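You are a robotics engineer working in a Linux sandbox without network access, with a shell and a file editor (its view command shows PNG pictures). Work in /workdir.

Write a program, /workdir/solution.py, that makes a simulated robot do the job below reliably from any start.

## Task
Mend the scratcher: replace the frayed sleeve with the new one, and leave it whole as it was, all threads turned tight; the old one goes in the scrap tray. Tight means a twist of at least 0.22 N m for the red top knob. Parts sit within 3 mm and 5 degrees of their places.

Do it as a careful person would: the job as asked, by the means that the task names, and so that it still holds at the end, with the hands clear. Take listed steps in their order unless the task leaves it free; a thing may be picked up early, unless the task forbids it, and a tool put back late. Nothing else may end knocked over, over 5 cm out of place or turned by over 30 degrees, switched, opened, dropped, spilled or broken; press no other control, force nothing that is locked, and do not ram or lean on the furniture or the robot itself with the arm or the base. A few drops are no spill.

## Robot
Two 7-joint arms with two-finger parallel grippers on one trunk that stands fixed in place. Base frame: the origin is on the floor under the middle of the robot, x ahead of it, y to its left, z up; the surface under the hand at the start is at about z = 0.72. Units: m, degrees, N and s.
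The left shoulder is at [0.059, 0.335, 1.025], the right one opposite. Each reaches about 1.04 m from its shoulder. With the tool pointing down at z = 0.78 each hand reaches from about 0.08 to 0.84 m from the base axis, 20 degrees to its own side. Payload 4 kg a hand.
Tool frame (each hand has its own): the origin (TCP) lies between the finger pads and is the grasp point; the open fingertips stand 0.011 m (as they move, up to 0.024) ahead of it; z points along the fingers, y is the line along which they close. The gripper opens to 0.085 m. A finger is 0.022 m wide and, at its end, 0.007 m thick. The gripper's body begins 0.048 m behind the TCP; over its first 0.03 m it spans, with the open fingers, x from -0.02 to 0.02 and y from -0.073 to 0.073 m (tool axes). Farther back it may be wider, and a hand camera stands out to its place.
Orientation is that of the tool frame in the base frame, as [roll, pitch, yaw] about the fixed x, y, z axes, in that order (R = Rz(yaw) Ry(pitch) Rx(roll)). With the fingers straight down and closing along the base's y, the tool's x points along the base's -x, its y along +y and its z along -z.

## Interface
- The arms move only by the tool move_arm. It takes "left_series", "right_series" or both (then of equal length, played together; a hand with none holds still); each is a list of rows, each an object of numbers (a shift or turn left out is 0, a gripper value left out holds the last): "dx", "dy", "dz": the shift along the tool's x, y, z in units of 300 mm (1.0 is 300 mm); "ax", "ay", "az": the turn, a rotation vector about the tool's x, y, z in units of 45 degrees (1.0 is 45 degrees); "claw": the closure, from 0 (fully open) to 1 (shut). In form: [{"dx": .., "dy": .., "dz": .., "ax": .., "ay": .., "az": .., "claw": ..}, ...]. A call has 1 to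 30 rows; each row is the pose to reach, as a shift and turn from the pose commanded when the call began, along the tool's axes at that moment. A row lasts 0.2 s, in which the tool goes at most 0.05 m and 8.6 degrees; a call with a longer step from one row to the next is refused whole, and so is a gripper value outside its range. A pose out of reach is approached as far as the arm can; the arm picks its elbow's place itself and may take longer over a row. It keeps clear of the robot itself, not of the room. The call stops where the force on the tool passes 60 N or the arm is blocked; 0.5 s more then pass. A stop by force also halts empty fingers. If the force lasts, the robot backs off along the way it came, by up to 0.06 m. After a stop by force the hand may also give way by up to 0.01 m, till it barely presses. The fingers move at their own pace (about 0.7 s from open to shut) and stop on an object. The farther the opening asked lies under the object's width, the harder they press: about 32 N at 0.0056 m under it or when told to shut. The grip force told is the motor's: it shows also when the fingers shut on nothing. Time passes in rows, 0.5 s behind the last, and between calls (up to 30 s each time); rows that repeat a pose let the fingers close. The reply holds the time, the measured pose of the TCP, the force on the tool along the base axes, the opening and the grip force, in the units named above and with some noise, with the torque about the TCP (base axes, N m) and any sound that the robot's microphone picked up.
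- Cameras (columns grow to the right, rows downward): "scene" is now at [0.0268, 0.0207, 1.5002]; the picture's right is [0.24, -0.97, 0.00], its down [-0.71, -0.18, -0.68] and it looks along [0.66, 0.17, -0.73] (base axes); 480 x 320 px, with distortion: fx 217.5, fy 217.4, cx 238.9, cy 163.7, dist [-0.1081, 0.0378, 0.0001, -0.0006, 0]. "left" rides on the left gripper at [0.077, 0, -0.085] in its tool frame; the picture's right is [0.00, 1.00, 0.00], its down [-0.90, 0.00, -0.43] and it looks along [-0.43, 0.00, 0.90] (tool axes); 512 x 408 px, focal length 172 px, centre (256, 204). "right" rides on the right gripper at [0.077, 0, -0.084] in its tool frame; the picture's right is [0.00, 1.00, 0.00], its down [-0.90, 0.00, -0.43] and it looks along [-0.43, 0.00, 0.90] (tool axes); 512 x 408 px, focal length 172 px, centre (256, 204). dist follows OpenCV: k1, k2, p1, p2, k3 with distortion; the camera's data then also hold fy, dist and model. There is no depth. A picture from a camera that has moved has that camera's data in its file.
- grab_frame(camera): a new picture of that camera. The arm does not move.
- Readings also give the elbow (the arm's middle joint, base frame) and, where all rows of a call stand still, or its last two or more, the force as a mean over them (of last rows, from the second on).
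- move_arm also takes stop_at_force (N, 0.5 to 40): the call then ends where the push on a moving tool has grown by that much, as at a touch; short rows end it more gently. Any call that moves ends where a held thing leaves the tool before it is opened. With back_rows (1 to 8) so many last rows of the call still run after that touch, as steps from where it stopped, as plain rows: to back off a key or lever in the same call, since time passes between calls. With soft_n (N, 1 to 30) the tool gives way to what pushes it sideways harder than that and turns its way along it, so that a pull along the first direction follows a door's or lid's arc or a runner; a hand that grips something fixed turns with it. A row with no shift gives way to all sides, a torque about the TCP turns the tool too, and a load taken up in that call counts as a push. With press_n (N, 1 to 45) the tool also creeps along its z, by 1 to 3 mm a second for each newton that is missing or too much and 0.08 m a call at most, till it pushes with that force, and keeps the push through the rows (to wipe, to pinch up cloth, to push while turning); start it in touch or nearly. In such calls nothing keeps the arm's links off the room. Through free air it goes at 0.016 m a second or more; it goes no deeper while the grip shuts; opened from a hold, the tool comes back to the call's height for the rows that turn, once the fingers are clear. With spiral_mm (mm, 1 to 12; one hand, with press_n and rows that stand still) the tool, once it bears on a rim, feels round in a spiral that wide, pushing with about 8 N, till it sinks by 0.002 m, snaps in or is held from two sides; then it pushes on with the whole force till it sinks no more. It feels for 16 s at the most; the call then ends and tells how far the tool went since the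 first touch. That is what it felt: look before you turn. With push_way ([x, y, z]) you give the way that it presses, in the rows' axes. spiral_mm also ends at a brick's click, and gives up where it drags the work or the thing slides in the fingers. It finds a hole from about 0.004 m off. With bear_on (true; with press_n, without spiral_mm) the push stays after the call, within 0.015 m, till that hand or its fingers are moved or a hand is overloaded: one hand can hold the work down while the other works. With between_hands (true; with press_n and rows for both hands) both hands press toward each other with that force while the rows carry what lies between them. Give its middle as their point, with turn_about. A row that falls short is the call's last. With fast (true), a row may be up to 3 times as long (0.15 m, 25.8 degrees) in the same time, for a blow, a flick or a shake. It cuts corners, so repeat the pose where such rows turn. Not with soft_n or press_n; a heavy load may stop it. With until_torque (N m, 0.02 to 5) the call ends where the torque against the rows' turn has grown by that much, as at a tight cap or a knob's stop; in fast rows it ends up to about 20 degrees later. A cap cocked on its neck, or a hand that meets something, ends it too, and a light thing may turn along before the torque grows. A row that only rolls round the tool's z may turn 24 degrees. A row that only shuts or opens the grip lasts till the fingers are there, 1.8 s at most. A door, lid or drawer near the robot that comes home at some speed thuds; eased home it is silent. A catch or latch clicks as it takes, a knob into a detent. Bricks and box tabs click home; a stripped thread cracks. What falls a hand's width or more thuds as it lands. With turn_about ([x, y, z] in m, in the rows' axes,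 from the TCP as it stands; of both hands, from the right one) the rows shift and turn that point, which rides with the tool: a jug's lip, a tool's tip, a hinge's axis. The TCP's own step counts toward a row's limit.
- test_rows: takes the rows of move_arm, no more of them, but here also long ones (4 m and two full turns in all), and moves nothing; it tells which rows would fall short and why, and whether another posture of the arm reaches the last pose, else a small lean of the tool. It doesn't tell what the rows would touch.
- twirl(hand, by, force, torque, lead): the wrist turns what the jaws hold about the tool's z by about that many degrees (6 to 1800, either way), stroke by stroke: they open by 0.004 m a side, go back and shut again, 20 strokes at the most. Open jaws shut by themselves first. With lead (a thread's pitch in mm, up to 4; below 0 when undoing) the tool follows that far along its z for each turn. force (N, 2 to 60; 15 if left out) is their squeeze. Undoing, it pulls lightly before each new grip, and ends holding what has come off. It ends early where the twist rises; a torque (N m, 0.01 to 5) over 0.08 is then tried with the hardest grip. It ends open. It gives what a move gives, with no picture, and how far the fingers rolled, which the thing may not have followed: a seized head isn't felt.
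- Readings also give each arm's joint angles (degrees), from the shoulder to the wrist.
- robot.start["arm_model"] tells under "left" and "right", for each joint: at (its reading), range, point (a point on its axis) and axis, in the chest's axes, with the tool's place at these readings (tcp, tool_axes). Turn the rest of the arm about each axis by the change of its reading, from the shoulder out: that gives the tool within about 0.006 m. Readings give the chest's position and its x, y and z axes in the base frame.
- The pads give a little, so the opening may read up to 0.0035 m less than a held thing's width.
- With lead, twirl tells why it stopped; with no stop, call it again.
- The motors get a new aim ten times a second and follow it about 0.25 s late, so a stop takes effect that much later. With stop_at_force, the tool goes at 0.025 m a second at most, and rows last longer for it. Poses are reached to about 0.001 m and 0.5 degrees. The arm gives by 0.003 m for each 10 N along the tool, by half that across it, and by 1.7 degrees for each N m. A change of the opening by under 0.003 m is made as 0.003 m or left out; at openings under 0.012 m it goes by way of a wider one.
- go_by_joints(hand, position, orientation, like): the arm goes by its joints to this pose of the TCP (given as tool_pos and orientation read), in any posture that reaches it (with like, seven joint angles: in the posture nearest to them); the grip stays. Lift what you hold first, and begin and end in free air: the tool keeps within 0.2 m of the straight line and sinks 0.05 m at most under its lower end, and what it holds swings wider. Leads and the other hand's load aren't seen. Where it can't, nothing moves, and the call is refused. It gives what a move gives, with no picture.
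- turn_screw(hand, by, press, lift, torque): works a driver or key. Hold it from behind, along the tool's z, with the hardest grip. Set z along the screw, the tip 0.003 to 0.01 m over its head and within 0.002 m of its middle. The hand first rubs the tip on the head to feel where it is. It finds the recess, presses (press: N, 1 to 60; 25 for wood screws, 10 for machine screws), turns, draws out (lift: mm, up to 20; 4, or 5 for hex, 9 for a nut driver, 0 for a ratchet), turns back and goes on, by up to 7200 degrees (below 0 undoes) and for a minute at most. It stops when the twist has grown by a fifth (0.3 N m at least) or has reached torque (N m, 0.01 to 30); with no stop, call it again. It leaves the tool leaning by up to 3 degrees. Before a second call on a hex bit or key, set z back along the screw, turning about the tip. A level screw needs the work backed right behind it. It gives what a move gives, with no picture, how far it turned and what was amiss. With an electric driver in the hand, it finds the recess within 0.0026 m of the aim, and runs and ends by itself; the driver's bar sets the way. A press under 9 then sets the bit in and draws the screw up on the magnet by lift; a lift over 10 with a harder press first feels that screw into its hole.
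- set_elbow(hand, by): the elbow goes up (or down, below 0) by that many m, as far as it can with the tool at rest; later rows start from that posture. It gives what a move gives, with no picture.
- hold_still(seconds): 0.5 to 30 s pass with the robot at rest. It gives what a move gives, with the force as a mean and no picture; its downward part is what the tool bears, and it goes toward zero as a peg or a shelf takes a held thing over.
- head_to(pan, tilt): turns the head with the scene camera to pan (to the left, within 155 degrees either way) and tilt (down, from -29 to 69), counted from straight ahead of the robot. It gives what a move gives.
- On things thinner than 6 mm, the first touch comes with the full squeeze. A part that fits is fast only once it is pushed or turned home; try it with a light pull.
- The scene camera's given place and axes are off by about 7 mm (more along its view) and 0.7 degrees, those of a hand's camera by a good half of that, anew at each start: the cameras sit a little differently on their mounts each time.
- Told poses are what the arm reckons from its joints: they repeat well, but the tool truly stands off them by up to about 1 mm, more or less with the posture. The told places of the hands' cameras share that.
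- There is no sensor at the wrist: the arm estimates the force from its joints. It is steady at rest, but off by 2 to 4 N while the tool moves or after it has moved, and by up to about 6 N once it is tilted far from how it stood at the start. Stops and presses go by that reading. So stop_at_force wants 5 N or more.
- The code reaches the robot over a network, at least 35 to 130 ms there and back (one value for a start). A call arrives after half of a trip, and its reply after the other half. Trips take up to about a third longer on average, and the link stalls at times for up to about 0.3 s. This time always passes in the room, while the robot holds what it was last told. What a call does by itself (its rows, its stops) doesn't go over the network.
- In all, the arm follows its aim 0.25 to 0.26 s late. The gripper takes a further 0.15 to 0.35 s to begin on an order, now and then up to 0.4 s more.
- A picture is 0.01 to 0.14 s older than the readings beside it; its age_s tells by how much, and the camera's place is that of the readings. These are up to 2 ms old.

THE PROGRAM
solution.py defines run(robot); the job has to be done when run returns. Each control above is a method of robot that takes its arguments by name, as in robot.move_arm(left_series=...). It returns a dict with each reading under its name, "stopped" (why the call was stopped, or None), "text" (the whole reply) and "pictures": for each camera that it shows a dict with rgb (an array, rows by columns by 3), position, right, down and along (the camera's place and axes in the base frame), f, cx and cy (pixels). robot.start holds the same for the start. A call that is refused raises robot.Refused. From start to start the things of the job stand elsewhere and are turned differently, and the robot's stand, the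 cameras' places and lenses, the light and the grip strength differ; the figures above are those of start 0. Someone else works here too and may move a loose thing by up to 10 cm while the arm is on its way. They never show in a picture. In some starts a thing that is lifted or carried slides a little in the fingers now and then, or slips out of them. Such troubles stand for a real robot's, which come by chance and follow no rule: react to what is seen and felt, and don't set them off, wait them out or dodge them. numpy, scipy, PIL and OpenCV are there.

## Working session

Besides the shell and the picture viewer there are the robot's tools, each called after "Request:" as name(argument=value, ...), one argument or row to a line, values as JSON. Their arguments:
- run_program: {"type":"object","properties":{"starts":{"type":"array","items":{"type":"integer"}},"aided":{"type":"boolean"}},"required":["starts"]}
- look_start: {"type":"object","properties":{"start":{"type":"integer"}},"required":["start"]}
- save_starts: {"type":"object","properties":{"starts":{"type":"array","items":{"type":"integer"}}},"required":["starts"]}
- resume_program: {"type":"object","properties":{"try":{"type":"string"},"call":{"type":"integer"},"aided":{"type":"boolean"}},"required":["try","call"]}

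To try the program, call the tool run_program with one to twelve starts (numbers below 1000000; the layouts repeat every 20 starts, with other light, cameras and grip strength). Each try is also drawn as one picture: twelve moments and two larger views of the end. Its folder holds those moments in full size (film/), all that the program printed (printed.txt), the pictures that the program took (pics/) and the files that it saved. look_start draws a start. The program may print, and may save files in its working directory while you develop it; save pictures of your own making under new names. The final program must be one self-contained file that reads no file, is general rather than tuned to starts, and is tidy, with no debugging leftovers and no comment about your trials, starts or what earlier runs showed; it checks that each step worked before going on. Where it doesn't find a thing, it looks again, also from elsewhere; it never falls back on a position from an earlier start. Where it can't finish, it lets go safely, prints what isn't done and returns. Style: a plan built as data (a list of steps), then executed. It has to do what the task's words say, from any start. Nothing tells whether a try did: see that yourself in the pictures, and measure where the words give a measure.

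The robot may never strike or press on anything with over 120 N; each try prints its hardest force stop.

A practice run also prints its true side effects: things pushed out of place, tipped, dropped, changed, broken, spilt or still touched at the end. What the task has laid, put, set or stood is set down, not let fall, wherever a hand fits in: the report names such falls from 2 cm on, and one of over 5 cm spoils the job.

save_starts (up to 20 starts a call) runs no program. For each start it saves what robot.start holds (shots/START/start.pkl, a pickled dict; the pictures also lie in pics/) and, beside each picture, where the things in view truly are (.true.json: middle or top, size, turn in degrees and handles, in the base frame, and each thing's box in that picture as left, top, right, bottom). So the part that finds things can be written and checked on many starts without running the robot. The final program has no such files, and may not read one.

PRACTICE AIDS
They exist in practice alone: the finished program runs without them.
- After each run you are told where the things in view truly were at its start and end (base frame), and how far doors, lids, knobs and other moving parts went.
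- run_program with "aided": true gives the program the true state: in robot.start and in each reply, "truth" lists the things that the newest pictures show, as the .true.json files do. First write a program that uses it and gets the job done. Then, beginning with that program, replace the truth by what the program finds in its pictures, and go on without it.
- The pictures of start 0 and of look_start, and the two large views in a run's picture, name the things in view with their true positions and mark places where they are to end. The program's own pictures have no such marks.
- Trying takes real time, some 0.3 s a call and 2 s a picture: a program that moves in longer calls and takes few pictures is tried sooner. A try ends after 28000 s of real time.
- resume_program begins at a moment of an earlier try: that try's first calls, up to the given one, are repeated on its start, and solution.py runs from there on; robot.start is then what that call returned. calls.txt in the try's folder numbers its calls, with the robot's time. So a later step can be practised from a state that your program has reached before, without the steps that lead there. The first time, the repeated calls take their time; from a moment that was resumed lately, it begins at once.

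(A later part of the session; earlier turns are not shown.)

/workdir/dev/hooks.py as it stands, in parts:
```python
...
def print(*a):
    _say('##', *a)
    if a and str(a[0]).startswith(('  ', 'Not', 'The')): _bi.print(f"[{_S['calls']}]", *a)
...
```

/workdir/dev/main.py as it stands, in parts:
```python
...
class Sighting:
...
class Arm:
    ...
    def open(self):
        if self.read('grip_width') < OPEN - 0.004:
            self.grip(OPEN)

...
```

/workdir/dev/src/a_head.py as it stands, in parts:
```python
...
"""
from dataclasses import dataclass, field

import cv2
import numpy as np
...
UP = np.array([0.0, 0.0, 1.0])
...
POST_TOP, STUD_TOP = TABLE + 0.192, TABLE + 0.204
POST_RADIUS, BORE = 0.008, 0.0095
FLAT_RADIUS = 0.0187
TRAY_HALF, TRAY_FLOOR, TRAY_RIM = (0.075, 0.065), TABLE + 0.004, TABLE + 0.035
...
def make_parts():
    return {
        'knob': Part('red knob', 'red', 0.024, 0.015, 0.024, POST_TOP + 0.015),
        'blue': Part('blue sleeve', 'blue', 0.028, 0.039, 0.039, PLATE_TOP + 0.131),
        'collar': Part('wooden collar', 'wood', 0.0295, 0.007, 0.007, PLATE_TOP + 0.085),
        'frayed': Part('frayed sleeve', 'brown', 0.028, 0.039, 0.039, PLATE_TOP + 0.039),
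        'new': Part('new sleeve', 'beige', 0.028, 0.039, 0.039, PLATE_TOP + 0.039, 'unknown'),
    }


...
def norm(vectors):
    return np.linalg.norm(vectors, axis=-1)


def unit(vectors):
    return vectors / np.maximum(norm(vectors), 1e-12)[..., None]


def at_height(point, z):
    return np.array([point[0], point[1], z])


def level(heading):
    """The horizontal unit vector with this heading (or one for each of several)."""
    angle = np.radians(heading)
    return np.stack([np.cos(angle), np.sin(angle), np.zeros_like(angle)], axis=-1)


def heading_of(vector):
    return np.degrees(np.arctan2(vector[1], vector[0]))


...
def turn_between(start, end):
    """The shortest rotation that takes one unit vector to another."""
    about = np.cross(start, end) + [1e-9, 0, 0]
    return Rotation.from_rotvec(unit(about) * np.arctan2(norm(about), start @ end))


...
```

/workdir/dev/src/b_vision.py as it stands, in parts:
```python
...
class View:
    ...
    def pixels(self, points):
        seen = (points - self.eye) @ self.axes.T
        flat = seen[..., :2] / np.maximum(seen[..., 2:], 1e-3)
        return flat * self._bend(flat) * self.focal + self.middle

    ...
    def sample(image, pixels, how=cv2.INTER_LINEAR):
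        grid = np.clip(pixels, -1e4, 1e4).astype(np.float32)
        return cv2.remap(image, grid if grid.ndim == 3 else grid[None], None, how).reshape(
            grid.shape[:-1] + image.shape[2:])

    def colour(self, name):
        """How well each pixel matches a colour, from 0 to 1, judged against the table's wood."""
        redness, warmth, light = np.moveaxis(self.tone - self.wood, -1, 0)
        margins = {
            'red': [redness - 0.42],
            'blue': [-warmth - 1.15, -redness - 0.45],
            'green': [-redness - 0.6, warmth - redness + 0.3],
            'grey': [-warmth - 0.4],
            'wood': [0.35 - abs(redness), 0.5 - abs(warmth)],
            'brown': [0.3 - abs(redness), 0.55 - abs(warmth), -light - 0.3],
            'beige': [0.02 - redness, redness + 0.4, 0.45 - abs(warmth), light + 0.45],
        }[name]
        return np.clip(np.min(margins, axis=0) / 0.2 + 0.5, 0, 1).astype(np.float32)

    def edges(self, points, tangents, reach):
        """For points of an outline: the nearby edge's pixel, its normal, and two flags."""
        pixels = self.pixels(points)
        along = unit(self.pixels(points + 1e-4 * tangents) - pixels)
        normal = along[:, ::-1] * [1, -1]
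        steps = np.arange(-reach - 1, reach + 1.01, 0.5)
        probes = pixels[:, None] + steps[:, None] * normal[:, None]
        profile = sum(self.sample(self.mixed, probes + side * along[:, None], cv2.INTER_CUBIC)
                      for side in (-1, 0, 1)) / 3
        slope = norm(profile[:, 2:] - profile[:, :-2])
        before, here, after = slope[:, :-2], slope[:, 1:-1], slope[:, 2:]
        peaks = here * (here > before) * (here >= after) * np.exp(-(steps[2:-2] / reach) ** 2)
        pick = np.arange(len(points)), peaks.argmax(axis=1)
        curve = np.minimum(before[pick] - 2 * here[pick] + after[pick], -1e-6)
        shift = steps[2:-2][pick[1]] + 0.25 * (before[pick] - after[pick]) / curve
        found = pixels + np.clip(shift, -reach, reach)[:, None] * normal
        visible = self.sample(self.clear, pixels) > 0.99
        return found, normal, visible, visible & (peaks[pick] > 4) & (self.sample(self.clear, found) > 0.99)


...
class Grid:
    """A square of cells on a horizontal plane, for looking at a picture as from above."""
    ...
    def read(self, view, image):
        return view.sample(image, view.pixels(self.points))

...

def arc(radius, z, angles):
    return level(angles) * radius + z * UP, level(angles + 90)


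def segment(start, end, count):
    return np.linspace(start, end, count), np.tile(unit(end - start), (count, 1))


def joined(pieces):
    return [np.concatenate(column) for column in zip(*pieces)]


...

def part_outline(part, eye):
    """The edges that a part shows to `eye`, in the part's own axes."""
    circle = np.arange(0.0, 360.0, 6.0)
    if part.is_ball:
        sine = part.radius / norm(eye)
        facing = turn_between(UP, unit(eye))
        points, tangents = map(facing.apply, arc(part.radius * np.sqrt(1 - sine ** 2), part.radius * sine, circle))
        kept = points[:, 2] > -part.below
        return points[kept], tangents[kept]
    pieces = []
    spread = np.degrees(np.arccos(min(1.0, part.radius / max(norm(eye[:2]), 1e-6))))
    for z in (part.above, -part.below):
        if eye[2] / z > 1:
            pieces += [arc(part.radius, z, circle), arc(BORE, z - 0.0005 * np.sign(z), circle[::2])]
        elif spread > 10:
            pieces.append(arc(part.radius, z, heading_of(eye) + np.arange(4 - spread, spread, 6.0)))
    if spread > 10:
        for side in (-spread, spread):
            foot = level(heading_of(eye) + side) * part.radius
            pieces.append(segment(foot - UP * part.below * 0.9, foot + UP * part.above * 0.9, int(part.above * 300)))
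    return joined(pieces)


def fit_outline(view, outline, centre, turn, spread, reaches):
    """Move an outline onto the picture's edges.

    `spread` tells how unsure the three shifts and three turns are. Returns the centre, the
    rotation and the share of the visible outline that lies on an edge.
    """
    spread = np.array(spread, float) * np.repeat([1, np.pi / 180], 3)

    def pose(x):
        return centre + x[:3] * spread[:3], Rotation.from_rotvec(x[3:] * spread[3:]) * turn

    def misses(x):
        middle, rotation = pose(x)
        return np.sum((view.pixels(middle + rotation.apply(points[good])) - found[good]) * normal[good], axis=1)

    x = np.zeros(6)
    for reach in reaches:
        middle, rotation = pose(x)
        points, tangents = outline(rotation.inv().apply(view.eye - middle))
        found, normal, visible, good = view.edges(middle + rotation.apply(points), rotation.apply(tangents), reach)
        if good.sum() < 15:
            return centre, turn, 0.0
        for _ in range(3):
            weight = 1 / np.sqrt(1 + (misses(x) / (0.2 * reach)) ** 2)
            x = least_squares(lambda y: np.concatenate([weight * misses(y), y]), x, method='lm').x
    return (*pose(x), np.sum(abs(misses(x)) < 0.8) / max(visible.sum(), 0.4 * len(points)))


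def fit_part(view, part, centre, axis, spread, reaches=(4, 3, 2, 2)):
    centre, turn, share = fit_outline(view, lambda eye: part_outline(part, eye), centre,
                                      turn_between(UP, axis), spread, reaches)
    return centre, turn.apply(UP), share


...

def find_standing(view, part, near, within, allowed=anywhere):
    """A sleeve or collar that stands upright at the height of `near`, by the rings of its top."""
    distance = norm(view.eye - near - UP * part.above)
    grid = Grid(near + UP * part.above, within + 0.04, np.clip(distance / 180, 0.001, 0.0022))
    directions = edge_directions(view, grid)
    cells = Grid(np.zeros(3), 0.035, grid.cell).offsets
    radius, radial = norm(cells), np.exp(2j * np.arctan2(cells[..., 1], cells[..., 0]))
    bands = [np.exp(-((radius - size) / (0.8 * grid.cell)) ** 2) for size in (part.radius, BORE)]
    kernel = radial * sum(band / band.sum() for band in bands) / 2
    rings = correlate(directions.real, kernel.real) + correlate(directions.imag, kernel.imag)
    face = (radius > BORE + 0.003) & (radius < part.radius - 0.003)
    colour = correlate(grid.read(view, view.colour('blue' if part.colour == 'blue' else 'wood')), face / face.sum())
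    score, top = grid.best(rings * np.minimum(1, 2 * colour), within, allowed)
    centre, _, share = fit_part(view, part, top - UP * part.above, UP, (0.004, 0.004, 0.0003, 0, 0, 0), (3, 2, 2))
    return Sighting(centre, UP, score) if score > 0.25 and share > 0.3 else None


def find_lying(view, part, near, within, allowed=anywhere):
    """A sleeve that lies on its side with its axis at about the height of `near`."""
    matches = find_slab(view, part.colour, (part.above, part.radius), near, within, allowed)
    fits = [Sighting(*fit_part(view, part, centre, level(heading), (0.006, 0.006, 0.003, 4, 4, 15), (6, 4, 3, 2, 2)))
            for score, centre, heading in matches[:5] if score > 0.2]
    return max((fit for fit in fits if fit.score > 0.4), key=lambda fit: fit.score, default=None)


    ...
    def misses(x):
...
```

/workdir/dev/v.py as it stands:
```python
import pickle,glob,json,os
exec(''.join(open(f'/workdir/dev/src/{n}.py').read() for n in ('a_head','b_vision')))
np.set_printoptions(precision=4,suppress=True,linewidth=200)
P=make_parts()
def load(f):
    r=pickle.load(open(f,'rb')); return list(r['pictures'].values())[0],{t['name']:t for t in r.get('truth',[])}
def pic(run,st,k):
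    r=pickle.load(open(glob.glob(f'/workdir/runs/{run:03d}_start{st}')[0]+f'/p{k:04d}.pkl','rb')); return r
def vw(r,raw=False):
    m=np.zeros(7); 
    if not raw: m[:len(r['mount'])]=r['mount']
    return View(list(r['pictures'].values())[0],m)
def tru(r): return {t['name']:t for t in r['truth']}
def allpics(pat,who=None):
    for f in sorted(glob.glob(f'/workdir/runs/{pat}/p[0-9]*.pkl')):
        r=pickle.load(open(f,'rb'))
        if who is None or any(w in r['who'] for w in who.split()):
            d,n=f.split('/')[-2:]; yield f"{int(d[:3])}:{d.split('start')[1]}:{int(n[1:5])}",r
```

View /workdir/pics/a.png

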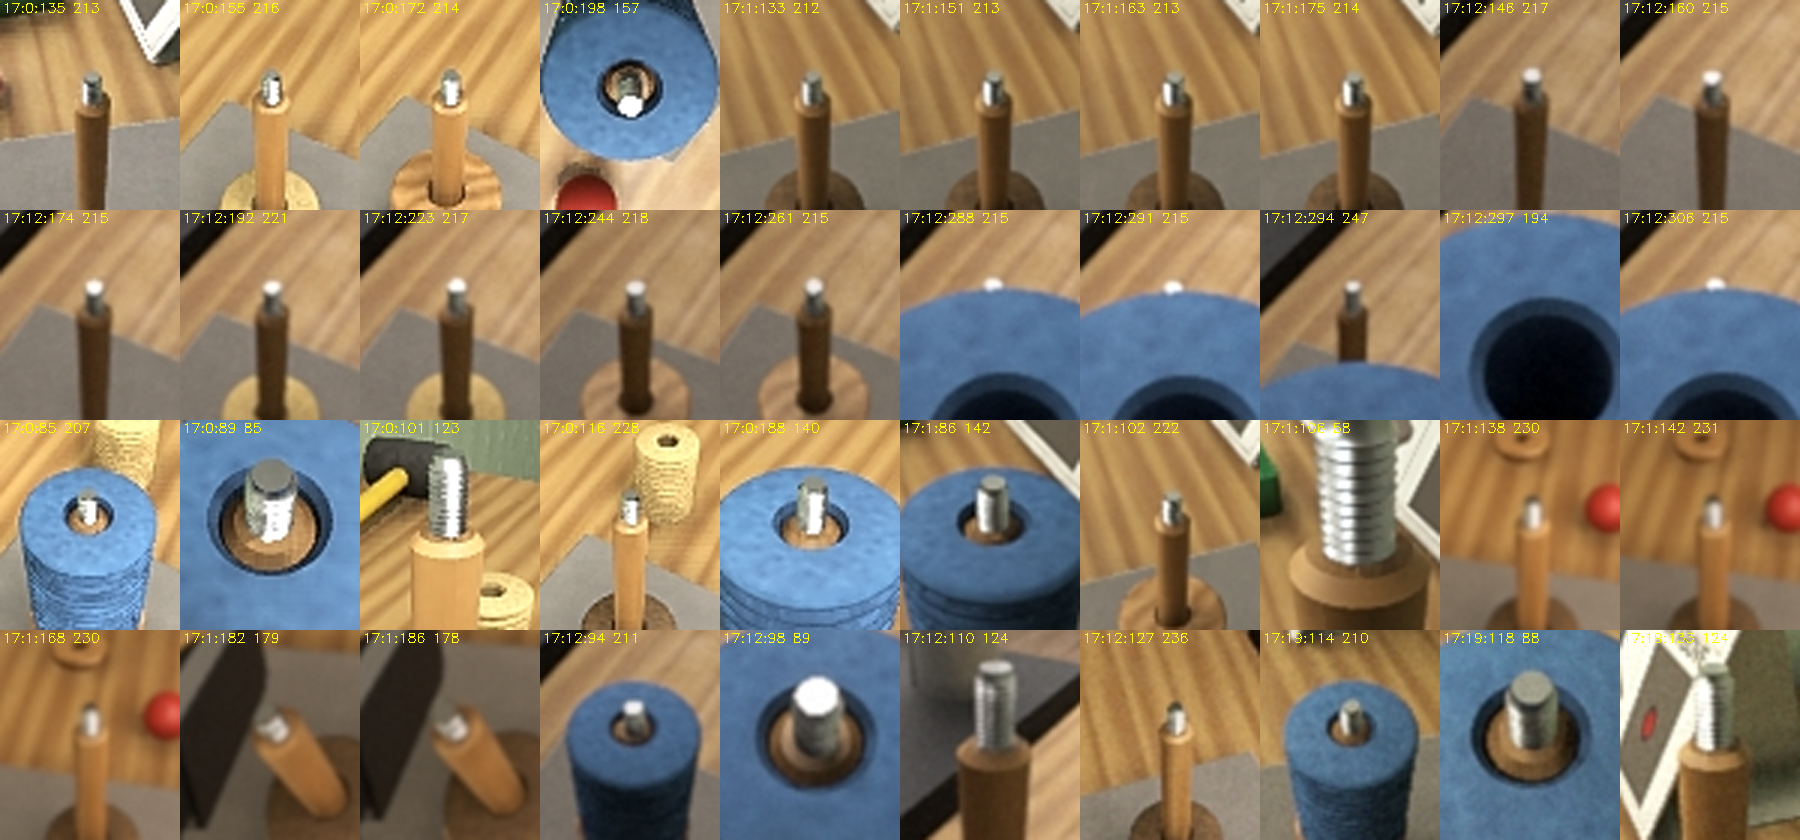

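```bash
cd /workdir && cp -r dev/src dev/src_v2 && python3 - <<'EOF'
import re
p='dev/src/a_head.py'; s=open(p).read()
s=s.replace("POST_RADIUS, BORE = 0.008, 0.0095\n","POST_RADIUS, STUD_RADIUS, BORE, BEVEL = 0.008, 0.004, 0.0085, 0.0023\n")
s=s.replace("'wood', 0.0295,","'wood', 0.0297,")
open(p,'w').write(s)
p='dev/src/b_vision.py'; s=open(p).read()
a=s.index("def part_outline"); b=s.index("def fit_outline")
s=s[:a]+'''def cylinder_outline(radius, bottom, top, eye):
    """The rims and sides that an upright cylinder shows to `eye`."""
    pieces = []
    spread = np.degrees(np.arccos(min(1.0, radius / max(norm(eye[:2]), 1e-6))))
    for z, facing in ((top, eye[2] > top), (bottom, eye[2] < bottom)):
        if facing:
            pieces.append(arc(radius, z, CIRCLE))
        elif spread > 10:
            pieces.append(arc(radius, z, heading_of(eye) + np.arange(4 - spread, spread, 6.0)))
    for side in (-spread, spread) if spread > 10 else ():
        foot = level(heading_of(eye) + side) * radius
        pieces.append(segment(foot + UP * bottom, foot + UP * top, int((top - bottom) * 150) + 3))
    return pieces


def post_outline(eye):
    """The stud, and the rim of the post's end on which it stands."""
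    rim = arc(POST_RADIUS, -BEVEL, heading_of(eye) + np.arange(-140, 141, 4.0))
    return joined(cylinder_outline(STUD_RADIUS, 0.0, STUD_TOP - POST_TOP - 0.001, eye) + [rim])


def part_outline(part, eye):
    """The edges that a part shows to `eye`, in the part's own axes."""
    if part.is_ball:
        sine = part.radius / norm(eye)
        facing = turn_between(UP, unit(eye))
        points, tangents = map(facing.apply, arc(part.radius * np.sqrt(1 - sine ** 2), part.radius * sine, CIRCLE))
        kept = points[:, 2] > -part.below
        return points[kept], tangents[kept]
    end = part.above - BEVEL
    bore = [arc(BORE, end * np.sign(eye[2]), CIRCLE[::2])] if abs(eye[2]) > part.above else []
    return joined(cylinder_outline(part.radius, -end, end, eye) + bore)


'''+s[b:]
s=s.replace('''def arc(radius, z, angles):''','''CIRCLE = np.arange(0.0, 360.0, 6.0)


def arc(radius, z, angles):''')
s=s.replace('''def fit_outline(view, outline, centre, turn, spread, reaches):
    """Move an outline onto the picture's edges.

    `spread` tells how unsure the three shifts and three turns are. Returns the centre, the
    rotation and the share of the visible outline that lies on an edge.
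    """''','''def fit_outline(view, outline, centre, turn, spread, reaches, frame=Rotation.identity()):
    """Move an outline onto the picture's edges.

    `spread` tells how unsure the three shifts and three turns are, in the axes of `frame`. Returns
    the centre, the rotation and the share of the visible outline that lies on an edge.
    """''')
s=s.replace('''        return centre + x[:3] * spread[:3], Rotation.from_rotvec(x[3:] * spread[3:]) * turn''','''        shift, twist = frame.apply((x * spread).reshape(2, 3))
        return centre + shift, Rotation.from_rotvec(twist) * turn''')
s=s.replace('''def fit_part(view, part, centre, axis, spread, reaches=(4, 3, 2, 2)):
    centre, turn, share = fit_outline(view, lambda eye: part_outline(part, eye), centre,
                                      turn_between(UP, axis), spread, reaches)''','''def fit_part(view, part, centre, axis, spread, reaches=(4, 3, 2, 2), frame=Rotation.identity()):
    centre, turn, share = fit_outline(view, lambda eye: part_outline(part, eye), centre,
                                      turn_between(UP, axis), spread, reaches, frame)''')
open(p,'w').write(s)
EOF
cat > dev/ev_stand.py <<'EOF'
import sys
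exec(open('dev/v.py').read())
N={'new':'new sleeve','blue':'blue sleeve','collar':'wooden collar','frayed':'frayed sleeve'}
rng=np.random.default_rng(0); res={k:[] for k in N}; bad=[]
for name,r in allpics(sys.argv[1],'track'):
    if 'scene' in r['pictures']: continue
    T=tru(r); v=None
    for n,full in N.items():
        if full not in T or T[full]['tilt']>1 or r['parts'][n][0]=='hand': continue
        t=np.array(T[full]['centre']); part=P[n]; v=v or vw(r)
        if any(o!=full and o in T and norm((np.array(T[o]['centre'])-t)[:2])<0.02 and T[o]['centre'][2]>t[2] for o in list(N.values())+['red top knob']): continue
        top=t+UP*part.above; d=norm(top-v.eye); px=v.pixels(top)
        if d>0.4 or abs(px[0]-256)>60 or not 60<px[1]<330: continue
        f=find_standing(v,part,t+rng.normal(size=3)*[.003,.003,0],0.12)
        e=(f.centre-t)*1e3 if f else np.full(3,np.nan)
        res[n].append([d,*e[:2],f.score if f else 0])
        if not f or norm(e)>3: bad.append((name,n,r['parts'][n][0],round(d,2),np.round(e,1),f and round(float(f.score),2)))
for n in res:
    a=np.array(res[n])
    for lo,hi in ((0,.12),(.12,.2),(.2,.4)):
        b=a[(a[:,0]>lo)&(a[:,0]<hi)]; e=norm(b[:,1:3])
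        if len(b): print(n,lo,len(b),'miss',np.isnan(e).sum(),'err med %.1f p90 %.1f'%(np.nanmedian(e),np.nanpercentile(e,90)),'score min %.2f med %.2f'%(b[b[:,3]>0,3].min(),np.median(b[:,3])))
for b in bad: print(*b)
EOF
time python3 dev/ev_stand.py '017_*'
```

```text
new 0 9 miss 0 err med 0.8 p90 1.5 score min 0.70 med 0.80
new 0.12 13 miss 0 err med 1.0 p90 1.3 score min 0.51 med 0.83
new 0.2 20 miss 4 err med 2.1 p90 3.7 score min 0.52 med 0.84
blue 0 12 miss 1 err med 1.1 p90 1.4 score min 0.52 med 0.77
blue 0.12 22 miss 1 err med 0.9 p90 1.5 score min 0.28 med 0.76
blue 0.2 30 miss 3 err med 2.1 p90 3.5 score min 0.34 med 0.82
collar 0 6 miss 0 err med 0.8 p90 1.2 score min 0.51 med 0.64
collar 0.12 30 miss 0 err med 0.9 p90 1.5 score min 0.47 med 0.73
collar 0.2 18 miss 2 err med 1.0 p90 2.2 score min 0.52 med 0.70
frayed 0 7 miss 2 err med 1.6 p90 2.3 score min 0.33 med 0.41
frayed 0.12 14 miss 0 err med 1.2 p90 2.0 score min 0.34 med 0.46
frayed 0.2 16 miss 2 err med 61.1 p90 121.8 score min 0.35 med 0.40
17:0:87 new table 0.38 [ 2.5 -2.7 -0. ] 0.66
17:0:89 new table 0.31 [ 2.6 -2.3 -0. ] 0.83
17:0:89 blue post 0.09 [nan nan nan] None
17:0:101 new table 0.36 [ 3.3 -2.2  0. ] 0.61
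17:0:103 new table 0.29 [nan nan nan] None
17:0:118 new table 0.33 [ 2.9 -2.3  0.1] 0.52
17:0:120 new table 0.27 [nan nan nan] None
17:0:161 blue table 0.21 [-1.3  7.6  0.1] 0.6
17:1:121 frayed post 0.3 [ -50.4 -110.7   -0. ] 0.48
17:1:125 collar table 0.38 [nan nan nan] None
17:1:125 frayed post 0.09 [nan nan nan] None
17:1:138 frayed post 0.3 [ -51.1 -110.5   -0. ] 0.48
17:1:142 frayed post 0.3 [ -50.6 -109.9   -0. ] 0.47
17:1:146 collar table 0.38 [nan nan nan] None
17:1:156 frayed post 0.3 [ -50.8 -110.7   -0. ] 0.47
17:1:168 frayed post 0.3 [ -50.9 -110.1   -0. ] 0.48
17:1:180 frayed post 0.3 [nan nan nan] None
17:1:184 frayed post 0.3 [ -51.3 -110.4   -0. ] 0.46
17:12:150 blue table 0.29 [2.4 3.  0.1] 0.71
17:12:164 blue table 0.29 [2.4 2.7 0.1] 0.71
17:12:178 blue table 0.29 [2.3 2.6 0.1] 0.69
17:19:143 blue table 0.29 [nan nan nan] None
17:19:148 frayed post 0.3 [nan nan nan] None
17:19:150 new table 0.35 [nan nan nan] None
17:19:152 new table 0.29 [nan nan nan] None
17:19:191 blue table 0.22 [nan nan nan] None
17:2:122 frayed post 0.31 [-92.4 -76.2  -0. ] 0.38
17:2:126 frayed post 0.1 [nan nan nan] None
17:2:139 frayed table 0.15 [-2.9 -1.1 -0.2] 0.69
17:2:149 new table 0.33 [ 3.   1.3 -0. ] 0.85
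17:2:163 new table 0.33 [ 3.2  0.9 -0. ] 0.84
17:3:105 blue table 0.15 [nan nan nan] None
17:3:202 blue table 0.33 [nan nan nan] None
real	0m11.551s
user	0m10.929s
sys	0m1.051s
```

```bash
cd /workdir && cat > /tmp/z.py <<'EOF'
src=open('dev/v.py').read()
exec(src)
import inspect
code=open('dev/src/b_vision.py').read(); a=code.index('def find_standing'); b=code.index('def find_lying')
exec(code[a:b].replace("    return Sighting(centre, UP, score) if","    return rings,colour,grid,share\n    return Sighting(centre, UP, score) if").replace('find_standing','dbg'))
N={'new':'new sleeve','blue':'blue sleeve','collar':'wooden collar','frayed':'frayed sleeve'}
tiles=[]
for run,st,k,n in [(17,0,89,'blue'),(17,0,103,'new'),(17,0,161,'blue'),(17,1,121,'frayed'),(17,1,125,'frayed'),(17,19,143,'blue'),(17,19,148,'frayed'),(17,19,191,'blue'),(17,2,122,'frayed'),(17,2,126,'frayed'),(17,3,105,'blue'),(17,3,202,'blue')]:
    r=pic(run,st,k); v=vw(r); part=P[n]; t=np.array(tru(r)[N[n]]['centre'])
    rings,col,grid,share=dbg(v,part,t,0.004); m=len(rings)//2
    print(st,k,n,'ring %.2f colour %.2f share %.2f'%(rings[m-2:m+3,m-2:m+3].max(),col[m,m],share),'tone',v.sample(v.tone,v.pixels(t+UP*part.above+level(np.array([0.,180]))*.019))[0]-v.wood,v.wood, 'clear',v.sample(v.clear,v.pixels(t+UP*part.above+level(CIRCLE)*.028)).mean().round(2))
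    im=v.picture['rgb'][...,::-1].copy(); im[v.clear==0]//=2; im[v.clear==0,1]+=60
    tiles.append(cv2.resize(im,None,fx=.8,fy=.8,interpolation=cv2.INTER_AREA))
cv2.imwrite('pics/a.png',np.vstack([np.hstack(tiles[i:i+4]) for i in (0,4,8)]))
EOF
python3 /tmp/z.py
```

```text
0 89 blue ring 0.77 colour 0.93 share 0.49 tone [-0.5678 -1.2693 -0.1321] [0.2302 0.6863 5.1659] clear 1.0
0 103 new ring 0.23 colour 0.56 share 0.54 tone [-0.2314 -0.6837  0.3827] [0.232  0.6857 5.2034] clear 1.0
0 161 blue ring 0.41 colour 0.33 share 0.50 tone [-0.496  -1.1454 -0.0744] [0.2037 0.6288 5.2089] clear 1.0
1 121 frayed ring 0.30 colour 1.00 share 0.75 tone [-0.0096 -0.0954 -0.612 ] [0.3041 0.832  4.9083] clear 1.0
1 125 frayed ring 0.34 colour 1.00 share 0.29 tone [-0.0132 -0.11   -0.7358] [0.3046 0.8375 4.8798] clear 1.0
19 143 blue ring 0.80 colour 0.11 share 0.58 tone [-0.4965 -1.0901 -0.1252] [0.2091 0.6135 5.0391] clear 1.0
19 148 frayed ring 0.28 colour 1.00 share 0.73 tone [-0.0135 -0.1339 -0.6792] [0.2428 0.7571 5.0352] clear 1.0
19 191 blue ring 0.66 colour 0.09 share 0.46 tone [-0.4844 -1.0785 -0.1622] [0.1945 0.5982 5.1128] clear 1.0
2 122 frayed ring 0.36 colour 1.00 share 0.83 tone [-0.0131 -0.1315 -0.6001] [0.2655 0.7057 4.8893] clear 1.0
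2 126 frayed ring 0.33 colour 0.99 share 0.38 tone [-0.035  -0.1632 -0.7007] [0.2711 0.7107 4.8673] clear 0.96
3 105 blue ring 0.90 colour 0.07 share 0.97 tone [-0.5116 -1.0786 -0.2658] [0.1769 0.4923 5.0638] clear 1.0
3 202 blue ring 0.95 colour 0.00 share 0.98 tone [-0.4865 -1.0165 -0.2141] [0.1629 0.4478 5.0534] clear 1.0
```

View /workdir/pics/a.png

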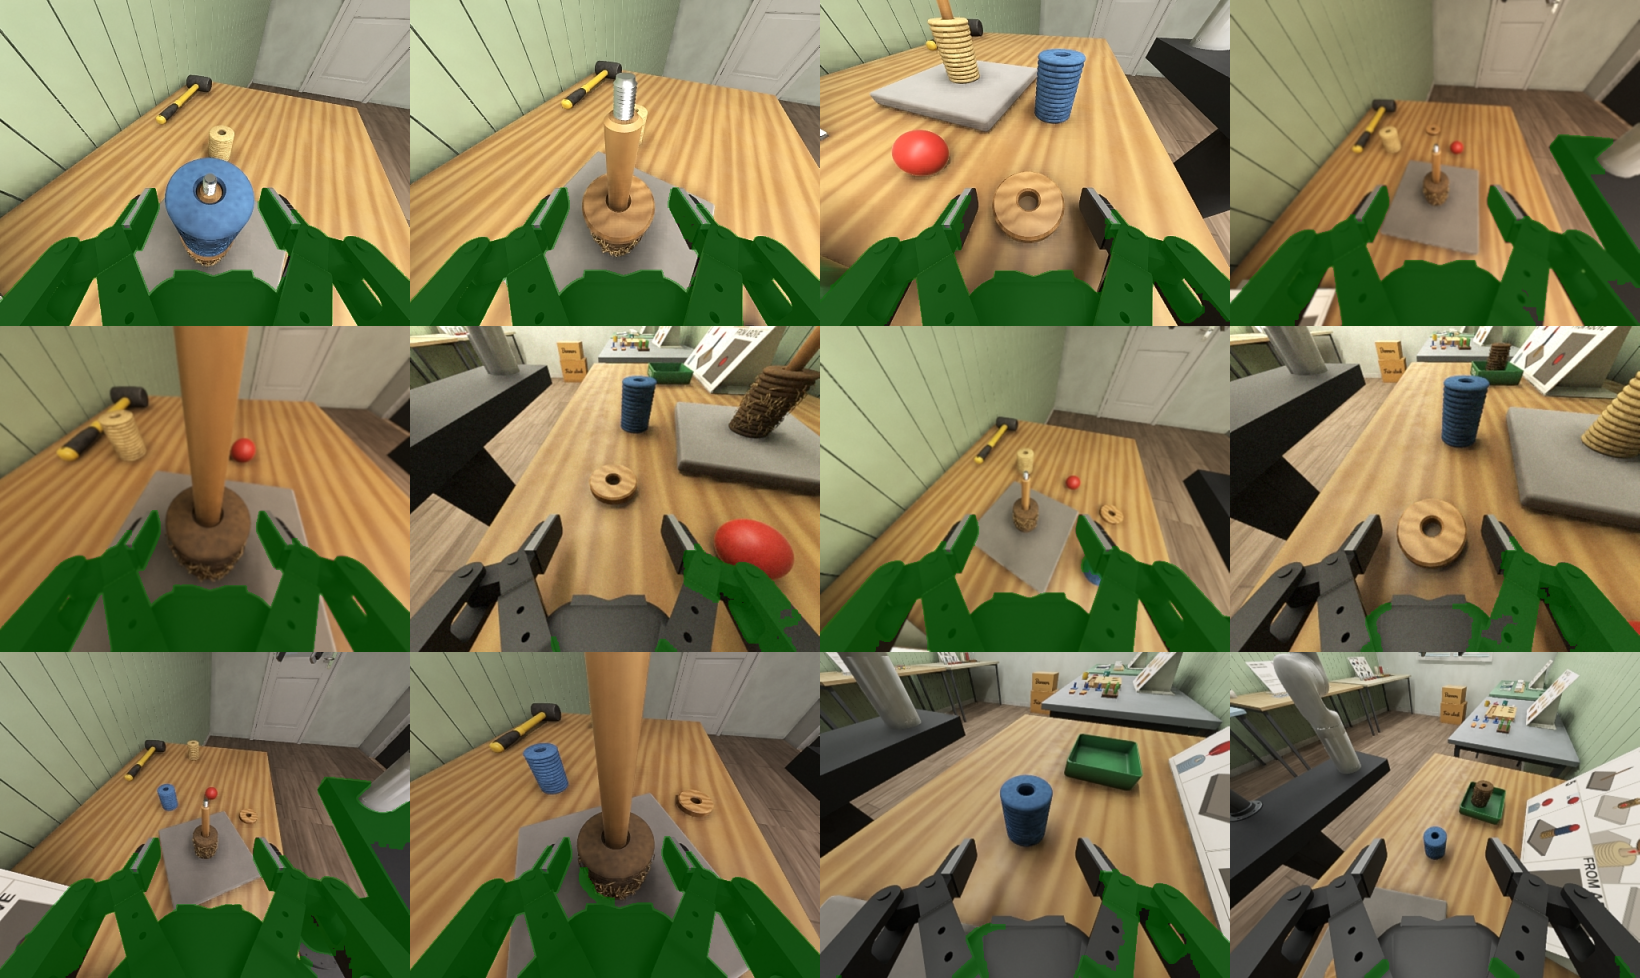

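```bash
cd /workdir && python3 - <<'EOF'
p='dev/src/b_vision.py'; s=open(p).read()
s=s.replace("'blue': [-warmth - 1.15, -redness - 0.45],","'blue': [-warmth - self.wood[1] / 2 - 0.55, -redness - 0.3],")
s=s.replace('''    x = np.zeros(6)
    for reach in reaches:
        middle''','''    x = np.zeros(6)
    blur = 0.6 + 0.0004 * view.focal[0] / norm(centre - view.eye)  # pixels by which a right edge may be off
    for reach in blur * np.array(reaches):
        middle''')
s=s.replace("np.sum(abs(misses(x)) < 0.8)","np.sum(abs(misses(x)) < blur)")
s=s.replace("steps = np.arange(-reach - 1, reach + 1.01, 0.5)","steps = np.arange(-round(2 * reach) - 2, round(2 * reach) + 3) / 2")
s=s.replace("UP, (0.004, 0.004, 0.0003, 0, 0, 0), (3, 2, 2))\n    return Sighting(centre, UP, score) if score > 0.25 and share > 0.3 else None",
"UP, (0.004, 0.004, 0.0003, 0, 0, 0), (3, 2, 2))\n    return Sighting(centre, UP, (score, share))")
open(p,'w').write(s)
EOF
cat > dev/ev_stand2.py <<'EOF'
import sys
exec(open('dev/v.py').read())
N={'new':'new sleeve','blue':'blue sleeve','collar':'wooden collar','frayed':'frayed sleeve'}
rng=np.random.default_rng(0); pos=[]; neg=[]
for name,r in allpics(sys.argv[1],'track'):
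    if 'scene' in r['pictures']: continue
    T=tru(r); v=None
    for n,full in N.items():
        if full not in T or T[full]['tilt']>1 or r['parts'][n][0]=='hand': continue
        t=np.array(T[full]['centre']); part=P[n]; v=v or vw(r)
        if any(o!=full and o in T and norm((np.array(T[o]['centre'])-t)[:2])<0.02 and T[o]['centre'][2]>t[2] for o in list(N.values())+['red top knob']): continue
        top=t+UP*part.above; d=norm(top-v.eye); px=v.pixels(top)
        if d>0.4 or abs(px[0]-256)>25 or not 170<px[1]<330: continue
        f=find_standing(v,part,t+rng.normal(size=3)*[.003,.003,0],0.012)
        pos.append((name,n,r['parts'][n][0],d,norm(f.centre-t)*1e3,*f.score))
        for k in range(4):
            off=level(rng.uniform(0,360))*rng.uniform(0.02,0.1)
            f=find_standing(v,part,t+off,0.012); neg.append((name,n,r['parts'][n][0],d,norm(f.centre-t)*1e3,*f.score))
for place in ('post','table'):
  for n in N:
    a=np.array([p[3:] for p in pos if p[1]==n and p[2]==place]); b=np.array([p[3:] for p in neg if p[1]==n and p[2]==place and p[4]>5])
    if len(a): print(place,n,len(a),'err',np.percentile(a[:,1],[50,90,100]).round(1),'ring',np.percentile(a[:,2],[0,50]).round(2),'share',np.percentile(a[:,3],[0,50]).round(2),'prod %.2f'%(a[:,2]*a[:,3]).min(),'| neg ring',np.percentile(b[:,2],[90,100]).round(2),'share',np.percentile(b[:,3],[90,100]).round(2),'prod %.2f'%(b[:,2]*b[:,3]).max())
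for p in sorted(pos,key=lambda p:p[5]*p[6])[:6]: print('pos',*p[:3],np.round(p[3:],2))
for p in sorted([p for p in neg if p[4]>5],key=lambda p:-p[5]*p[6])[:8]: print('neg',*p[:3],np.round(p[3:],2))
EOF
time python3 dev/ev_stand2.py '017_*'
```

```text
post new 4 err [0.8 1.1 1.1] ring [0.52 0.55] share [0.78 0.83] prod 0.43 | neg ring [0.19 0.22] share [0.29 0.33] prod 0.05
post blue 20 err [1.1 1.7 2.1] ring [0.72 0.77] share [0.47 0.9 ] prod 0.35 | neg ring [0.18 0.27] share [0.31 0.42] prod 0.07
post collar 23 err [0.9 1.6 1.9] ring [0.47 0.54] share [0.61 0.73] prod 0.34 | neg ring [0.21 0.36] share [0.31 0.4 ] prod 0.14
post frayed 26 err [1.3 2.4 2.7] ring [0.28 0.36] share [0.36 0.73] prod 0.13 | neg ring [0.19 0.32] share [0.31 0.44] prod 0.08
table new 27 err [1.1 2.2 3.4] ring [0.7  0.84] share [0.42 0.82] prod 0.30 | neg ring [0.22 0.31] share [0.3  0.44] prod 0.10
table blue 23 err [1.1 2.3 2.9] ring [0.89 0.92] share [0.94 0.98] prod 0.87 | neg ring [0.21 0.27] share [0.24 0.37] prod 0.09
table collar 26 err [0.9 2.1 2.8] ring [0.69 0.77] share [0.68 0.78] prod 0.52 | neg ring [0.23 0.33] share [0.29 0.41] prod 0.12
table frayed 5 err [1.  2.5 3.3] ring [0.69 0.75] share [0.85 0.9 ] prod 0.63 | neg ring [0.21 0.29] share [0.36 0.42] prod 0.11
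pos 17:1:125 frayed post [0.09 2.73 0.37 0.36]
pos 17:19:152 frayed post [0.09 1.9  0.33 0.53]
pos 17:2:126 frayed post [0.1  1.8  0.33 0.55]
pos 17:1:156 frayed post [0.3  1.66 0.31 0.64]
pos 17:1:146 frayed post [0.09 2.3  0.41 0.5 ]
pos 17:19:148 frayed post [0.3  0.67 0.28 0.76]
neg 17:0:99 collar post [ 0.28 18.43  0.36  0.39]
neg 17:2:185 collar table [ 0.39 19.81  0.33  0.36]
neg 17:3:145 frayed table [ 0.16 43.93  0.29  0.38]
neg 17:19:169 new table [ 0.14 19.94  0.24  0.44]
neg 17:3:127 collar table [ 0.17 21.82  0.3   0.34]
neg 17:12:225 collar table [ 0.39 45.68  0.23  0.41]
neg 17:3:214 blue table [0.15 7.2  0.26 0.34]
neg 17:19:189 collar table [ 0.17 19.88  0.3   0.29]
real	0m19.709s
user	0m19.168s
sys	0m0.796s
```

```bash
cd /workdir && python3 - <<'EOF'
p='dev/src/b_vision.py'; s=open(p).read()
s=s.replace("    return Sighting(centre, UP, (score, share))","    return Sighting(centre, UP, score * share) if score * share > (0.11 if part.place == 'post' else 0.2) else None")
s=s.replace('''def find_lying(''','''def find_held(view, part, centre, axis, tool):
    """A sleeve or collar between the pads, where it can only slide and pivot."""
    fits = []
    for size in (0, 1, 2):
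        shifts = size * 0.007 * level(np.arange(0, 360, 60 / size if size else 360))[:, [0, 2, 1]]
        for shift, pivot in product(shifts, (0, -14, 14) if size else (0,)):
            turned = Rotation.from_rotvec(tool.apply([0, pivot, 0]), degrees=True).apply(axis)
            fits.append(Sighting(*fit_part(view, part, centre + tool.apply(shift), turned,
                                           (0.005, 0.001, 0.005, 0.5, 8, 0.5), (4, 3, 2, 2), tool)))
        best = max(fits, key=lambda fit: fit.score)
        if best.score > 0.65:
            break
    return best if best.score > 0.45 else None


def find_stud(view, near):
    """The middle of the post's upper end."""
    starts = Grid(at_height(near, POST_TOP), 0.006, 0.003).points.reshape(-1, 3)
    centre, _, share = max((fit_outline(view, post_outline, start, Rotation.identity(), (0.002, 0.002, 0, 0, 0, 0),
                                        (2, 1.5)) for start in starts), key=lambda fit: fit[2])
    return Sighting(centre, UP, share) if share > 0.5 else None


def find_lying(''')
open(p,'w').write(s)
p='dev/src/a_head.py'; s=open(p).read()
s=s.replace("from dataclasses import dataclass, field\n","from dataclasses import dataclass, field\nfrom itertools import product\n")
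open(p,'w').write(s)
EOF
cat > dev/ev_held.py <<'EOF'
import sys,time
exec(open('dev/v.py').read())
N={'new':'new sleeve','blue':'blue sleeve','collar':'wooden collar','frayed':'frayed sleeve'}
rng=np.random.default_rng(0)
for name,r in allpics(sys.argv[1],'track_load'):
    T=tru(r); side=list(r['pictures'])[0]
    rot=Rotation.from_euler('xyz',r['readings'][side+'_orientation'],degrees=True); h=unit(rot.apply([0,0,1.])*[1,1,0])
    for n,(place,c,ax) in r['parts'].items():
        if place!='hand' or n not in N or N[n] not in T: continue
        t=np.array(T[N[n]]['centre']); v=vw(r); out=f'{name:10s} {n:6s} tilt {T[N[n]]["tilt"]:2d}'
        for size in (0,0.5,1.5):
            a=rng.uniform(0,7); sh=rot.apply([np.cos(a),0,np.sin(a)])*size*0.01
            ax=Rotation.from_rotvec(rot.apply([0,1,0])*size*12*rng.choice([-1,1]),degrees=True).apply(UP)
            t0=time.time(); f=find_held(v,P[n],t+sh,ax,rot)
            if f: e=(f.centre-t)*1e3; out+=' | %4.1f %4.1f %4.1f  p %4.1f  s %.2f'%(e@h,e@np.cross(UP,h),e[2],np.degrees(f.axis@h),f.score)+('*' if time.time()-t0>.2 else ' ')
            else: out+=' | NONE'
        print(out)
EOF
time python3 dev/ev_held.py '017_*'
```

```text
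17:0:92    blue   tilt  0 |  1.1  0.5  0.3  p -0.2  s 0.98  |  1.2  0.5  0.0  p  0.6  s 0.83* |  1.1  0.5  0.3  p -0.1  s 0.98*
17:0:106   collar tilt  0 |  1.4  0.9 -1.3  p -5.0  s 0.79  |  1.4  1.0 -0.4  p -2.3  s 0.82* |  1.4  1.0 -4.8  p -29.2  s 0.81*
17:0:108   collar tilt  0 |  1.5  0.8 -1.1  p -2.9  s 0.79  |  0.7  1.0  3.4  p -6.1  s 0.65  | -2.2  0.7 16.6  p -33.1  s 0.67*
17:0:123   frayed tilt  0 |  0.6  0.3 -0.1  p  0.3  s 0.92  |  1.7  0.3 -1.6  p  1.9  s 0.65  | -1.2  0.3  1.6  p -3.1  s 0.61*
17:0:145   new    tilt  0 |  0.2  0.2 -0.6  p  0.3  s 1.00  |  0.2  0.2 -0.6  p  0.3  s 1.00* |  0.8  0.3 -1.7  p  1.4  s 0.79*
17:0:164   collar tilt  0 |  0.9  0.1 -1.7  p -2.4  s 0.79  |  0.8  0.1 -0.5  p -0.3  s 0.83* |  0.8  0.1 -0.4  p -0.1  s 0.82*
17:0:182   blue   tilt  1 |  1.5 -0.1 -1.0  p  0.0  s 0.98  |  1.9  0.1  0.4  p -5.8  s 0.66* |  0.2  0.0  1.0  p -2.1  s 0.58*
17:1:92    blue   tilt  0 |  1.3  0.0 -1.3  p -0.0  s 0.96  |  1.7  0.0 -1.5  p -0.4  s 0.90* |  3.4  0.1 -2.7  p -2.0  s 0.94 
17:1:94    blue   tilt  0 |  1.4  0.4 -1.7  p  0.1  s 0.96  |  1.7  0.4 -1.9  p -0.3  s 0.94* |  1.8  0.4 -2.0  p -0.3  s 0.94 
17:1:110   collar tilt  0 |  0.5 -0.3 -1.3  p -0.2  s 0.87  |  0.4 -0.3 -1.2  p  0.0  s 0.87* |  1.2 -0.1 -11.1  p 15.2  s 0.67 
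17:1:112   collar tilt  0 |  0.4 -0.2 -0.8  p -0.6  s 0.84  |  0.4 -0.2 -0.7  p -0.5  s 0.84* |  4.3 -0.0 -2.0  p  8.7  s 0.67*
17:12:101  blue   tilt  0 | -0.9 -0.8  0.3  p -0.3  s 0.98  |  5.3 -0.6 -0.9  p -9.0  s 0.79  | -0.3 -0.6  0.2  p -1.1  s 0.80*
17:12:115  collar tilt  0 | -0.7 -0.9  0.4  p -0.5  s 0.78* |  2.1 -1.0 -3.5  p  0.8  s 0.75* | -0.8 -0.9 -3.7  p -29.9  s 0.72*
17:12:117  collar tilt  0 | -0.4 -0.4  0.3  p -0.6  s 0.81  | -0.2 -0.3 -3.2  p -9.5  s 0.70  |  2.7 -0.5 -3.8  p -0.7  s 0.72*
17:12:135  frayed tilt  0 |  2.2 -0.1 -1.0  p -0.0  s 0.93* | -0.4 -0.2  0.9  p  2.9  s 0.77  |  3.5 -0.5 -1.6  p -1.7  s 0.86 
17:12:183  new    tilt  0 |  0.2 -0.6  0.3  p -0.2  s 0.98  |  6.9 -0.6 -0.7  p -9.8  s 0.77  |  0.3 -0.5  0.3  p -0.3  s 0.95*
17:12:202  collar tilt  0 | -1.4 -0.7 -0.2  p -2.2  s 0.74* | -0.3 -0.9 -9.8  p 13.4  s 0.72* |  0.6 -1.0 -4.3  p -41.0  s 0.73*
17:12:214  collar tilt 21 |  0.9 -0.3 -2.6  p 17.3  s 0.71* | -0.9 -0.7  0.3  p 19.0  s 0.88* | -0.9 -0.7  0.4  p 19.1  s 0.89*
17:12:236  collar tilt  0 | -0.7 -0.3 -0.0  p -0.9  s 0.82  | -0.9 -0.2  1.0  p -3.4  s 0.74  |  2.9 -0.4 -5.9  p -4.7  s 0.79*
17:12:270  blue   tilt  0 | -0.5 -0.8  0.2  p -0.6  s 0.97  |  7.0 -0.6 -3.2  p -9.2  s 0.69* | -4.2 -0.5  2.4  p  4.1  s 0.65*
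17:12:281  blue   tilt  0 | -0.1 -0.4 -0.1  p -0.4  s 1.00  |  1.7 -0.4  0.1  p -3.3  s 0.74  | -0.2 -0.4 -0.1  p -0.4  s 1.00*
17:19:122  blue   tilt  0 |  1.0 -0.7 -1.0  p -0.0  s 0.96  |  1.1 -0.7 -1.1  p -0.2  s 0.97  |  1.2 -0.7 -1.1  p -0.4  s 0.97*
17:19:124  blue   tilt  0 |  0.7 -0.7 -0.9  p  0.0  s 0.95  |  1.1 -0.6 -1.1  p -0.5  s 0.93* | -2.0 -0.8  0.6  p  3.4  s 0.73*
17:19:138  collar tilt  0 |  0.6 -0.5 -0.0  p -1.5  s 0.84  |  0.6 -0.5  0.1  p -1.4  s 0.84* |  0.6 -0.5  0.1  p -1.5  s 0.83*
17:19:155  frayed tilt  0 |  0.2  1.1 -0.9  p  0.0  s 0.89  |  0.2  1.1 -0.9  p  0.1  s 0.88* |  2.6  1.0 -1.9  p -3.0  s 0.74*
17:19:175  new    tilt  1 |  1.1  0.0 -0.6  p -0.1  s 0.94  |  1.0  0.0 -0.5  p -0.1  s 0.95  |  1.7  0.6 -1.0  p -0.9  s 0.86*
17:19:195  collar tilt  7 |  1.6  0.1 -2.2  p -6.2  s 0.73  |  1.4  0.4 -2.8  p -26.7  s 0.79* |  2.4  0.3 -8.7  p  7.8  s 0.69*
17:19:214  blue   tilt  0 |  1.2  0.7 -0.4  p -0.2  s 0.94  |  1.3  0.7 -0.5  p -0.4  s 0.95* |  1.3  0.7 -0.6  p -0.3  s 0.96*
17:2:97    blue   tilt  0 |  0.8 -0.2 -1.3  p -0.3  s 0.96  |  1.3 -0.2 -2.3  p  0.6  s 0.84* |  0.8 -0.2 -1.4  p -0.3  s 0.96*
17:2:111   collar tilt  0 |  1.2  0.1 -0.7  p -1.7  s 0.71  |  1.1  0.0 -0.7  p -1.6  s 0.73  |  5.7  0.1 -7.3  p -22.2  s 0.70*
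17:2:113   collar tilt  0 |  4.6 -0.8 -7.7  p -9.5  s 0.80* |  0.6 -1.1 -6.4  p -25.7  s 0.68* |  1.0 -0.1 -2.7  p -4.0  s 0.67*
17:2:130   frayed tilt  0 |  1.2 -1.4 -2.4  p  0.0  s 0.92  | -0.6 -1.5 -1.2  p  2.2  s 0.78  |  2.2 -1.5 -2.8  p -1.8  s 0.79*
17:2:132   frayed tilt  0 |  1.3 -1.5 -2.0  p  0.0  s 0.92  | -1.1 -1.4 -0.3  p  2.8  s 0.83* | 18.0 -1.4  9.0  p -29.2  s 0.65*
17:2:172   new    tilt  0 |  0.8 -0.4 -1.6  p  0.1  s 0.97  |  0.8 -0.4 -1.6  p  0.0  s 0.97* |  1.4 -0.2 -2.6  p  0.9  s 0.83*
17:2:192   collar tilt  0 |  0.6 -0.4 -0.8  p -2.4  s 0.73  |  1.2 -0.1 -8.2  p 13.1  s 0.72* |  0.5 -0.3 -1.0  p -4.1  s 0.75*
17:2:209   blue   tilt  0 |  1.1 -0.8 -1.0  p -0.5  s 0.97  |  1.5 -0.6 -1.9  p  0.7  s 0.87* |  1.7 -0.7 -2.0  p  0.4  s 0.87*
17:3:98    blue   tilt  0 |  0.4 -0.7 -1.1  p  0.2  s 0.99  |  0.4 -0.7 -1.1  p  0.0  s 0.99* |  0.7 -0.7 -1.4  p -0.3  s 1.00*
17:3:100   blue   tilt  0 | -0.5 -0.8 -1.0  p  0.1  s 0.99  | -0.4 -0.8 -1.1  p -0.0  s 0.99* | -0.2 -0.8 -1.3  p -0.3  s 0.99*
17:3:122   collar tilt  0 |  1.3 -0.3 -1.9  p  2.8  s 0.74  |  3.8 -1.1 -2.5  p  8.6  s 0.69  |  1.3 -0.3 -1.7  p  3.2  s 0.72*
17:3:138   frayed tilt  0 |  0.5 -0.7 -0.4  p -0.2  s 0.93  |  4.3 -0.2 -1.2  p -5.4  s 0.73  | -0.8 -0.8  1.5  p -2.1  s 0.67*
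17:3:173   new    tilt  0 |  0.2 -0.6 -0.8  p  0.0  s 0.92  |  0.3 -0.5 -0.8  p  0.0  s 0.95* |  0.3 -0.5 -0.8  p  0.0  s 0.95*
17:3:192   collar tilt  0 |  0.9  0.1 -1.7  p  2.5  s 0.71  | -0.9 -0.8 -2.3  p -7.4  s 0.76  | -1.0 -0.7 -0.8  p -5.0  s 0.87*
17:3:220   blue   tilt  0 |  0.1 -0.9 -0.9  p -0.2  s 0.96  |  0.1 -0.9 -0.9  p -0.2  s 0.96  | -0.2 -0.9 -0.6  p  0.2  s 0.83*
real	0m55.339s
user	0m55.373s
sys	0m0.112s
```

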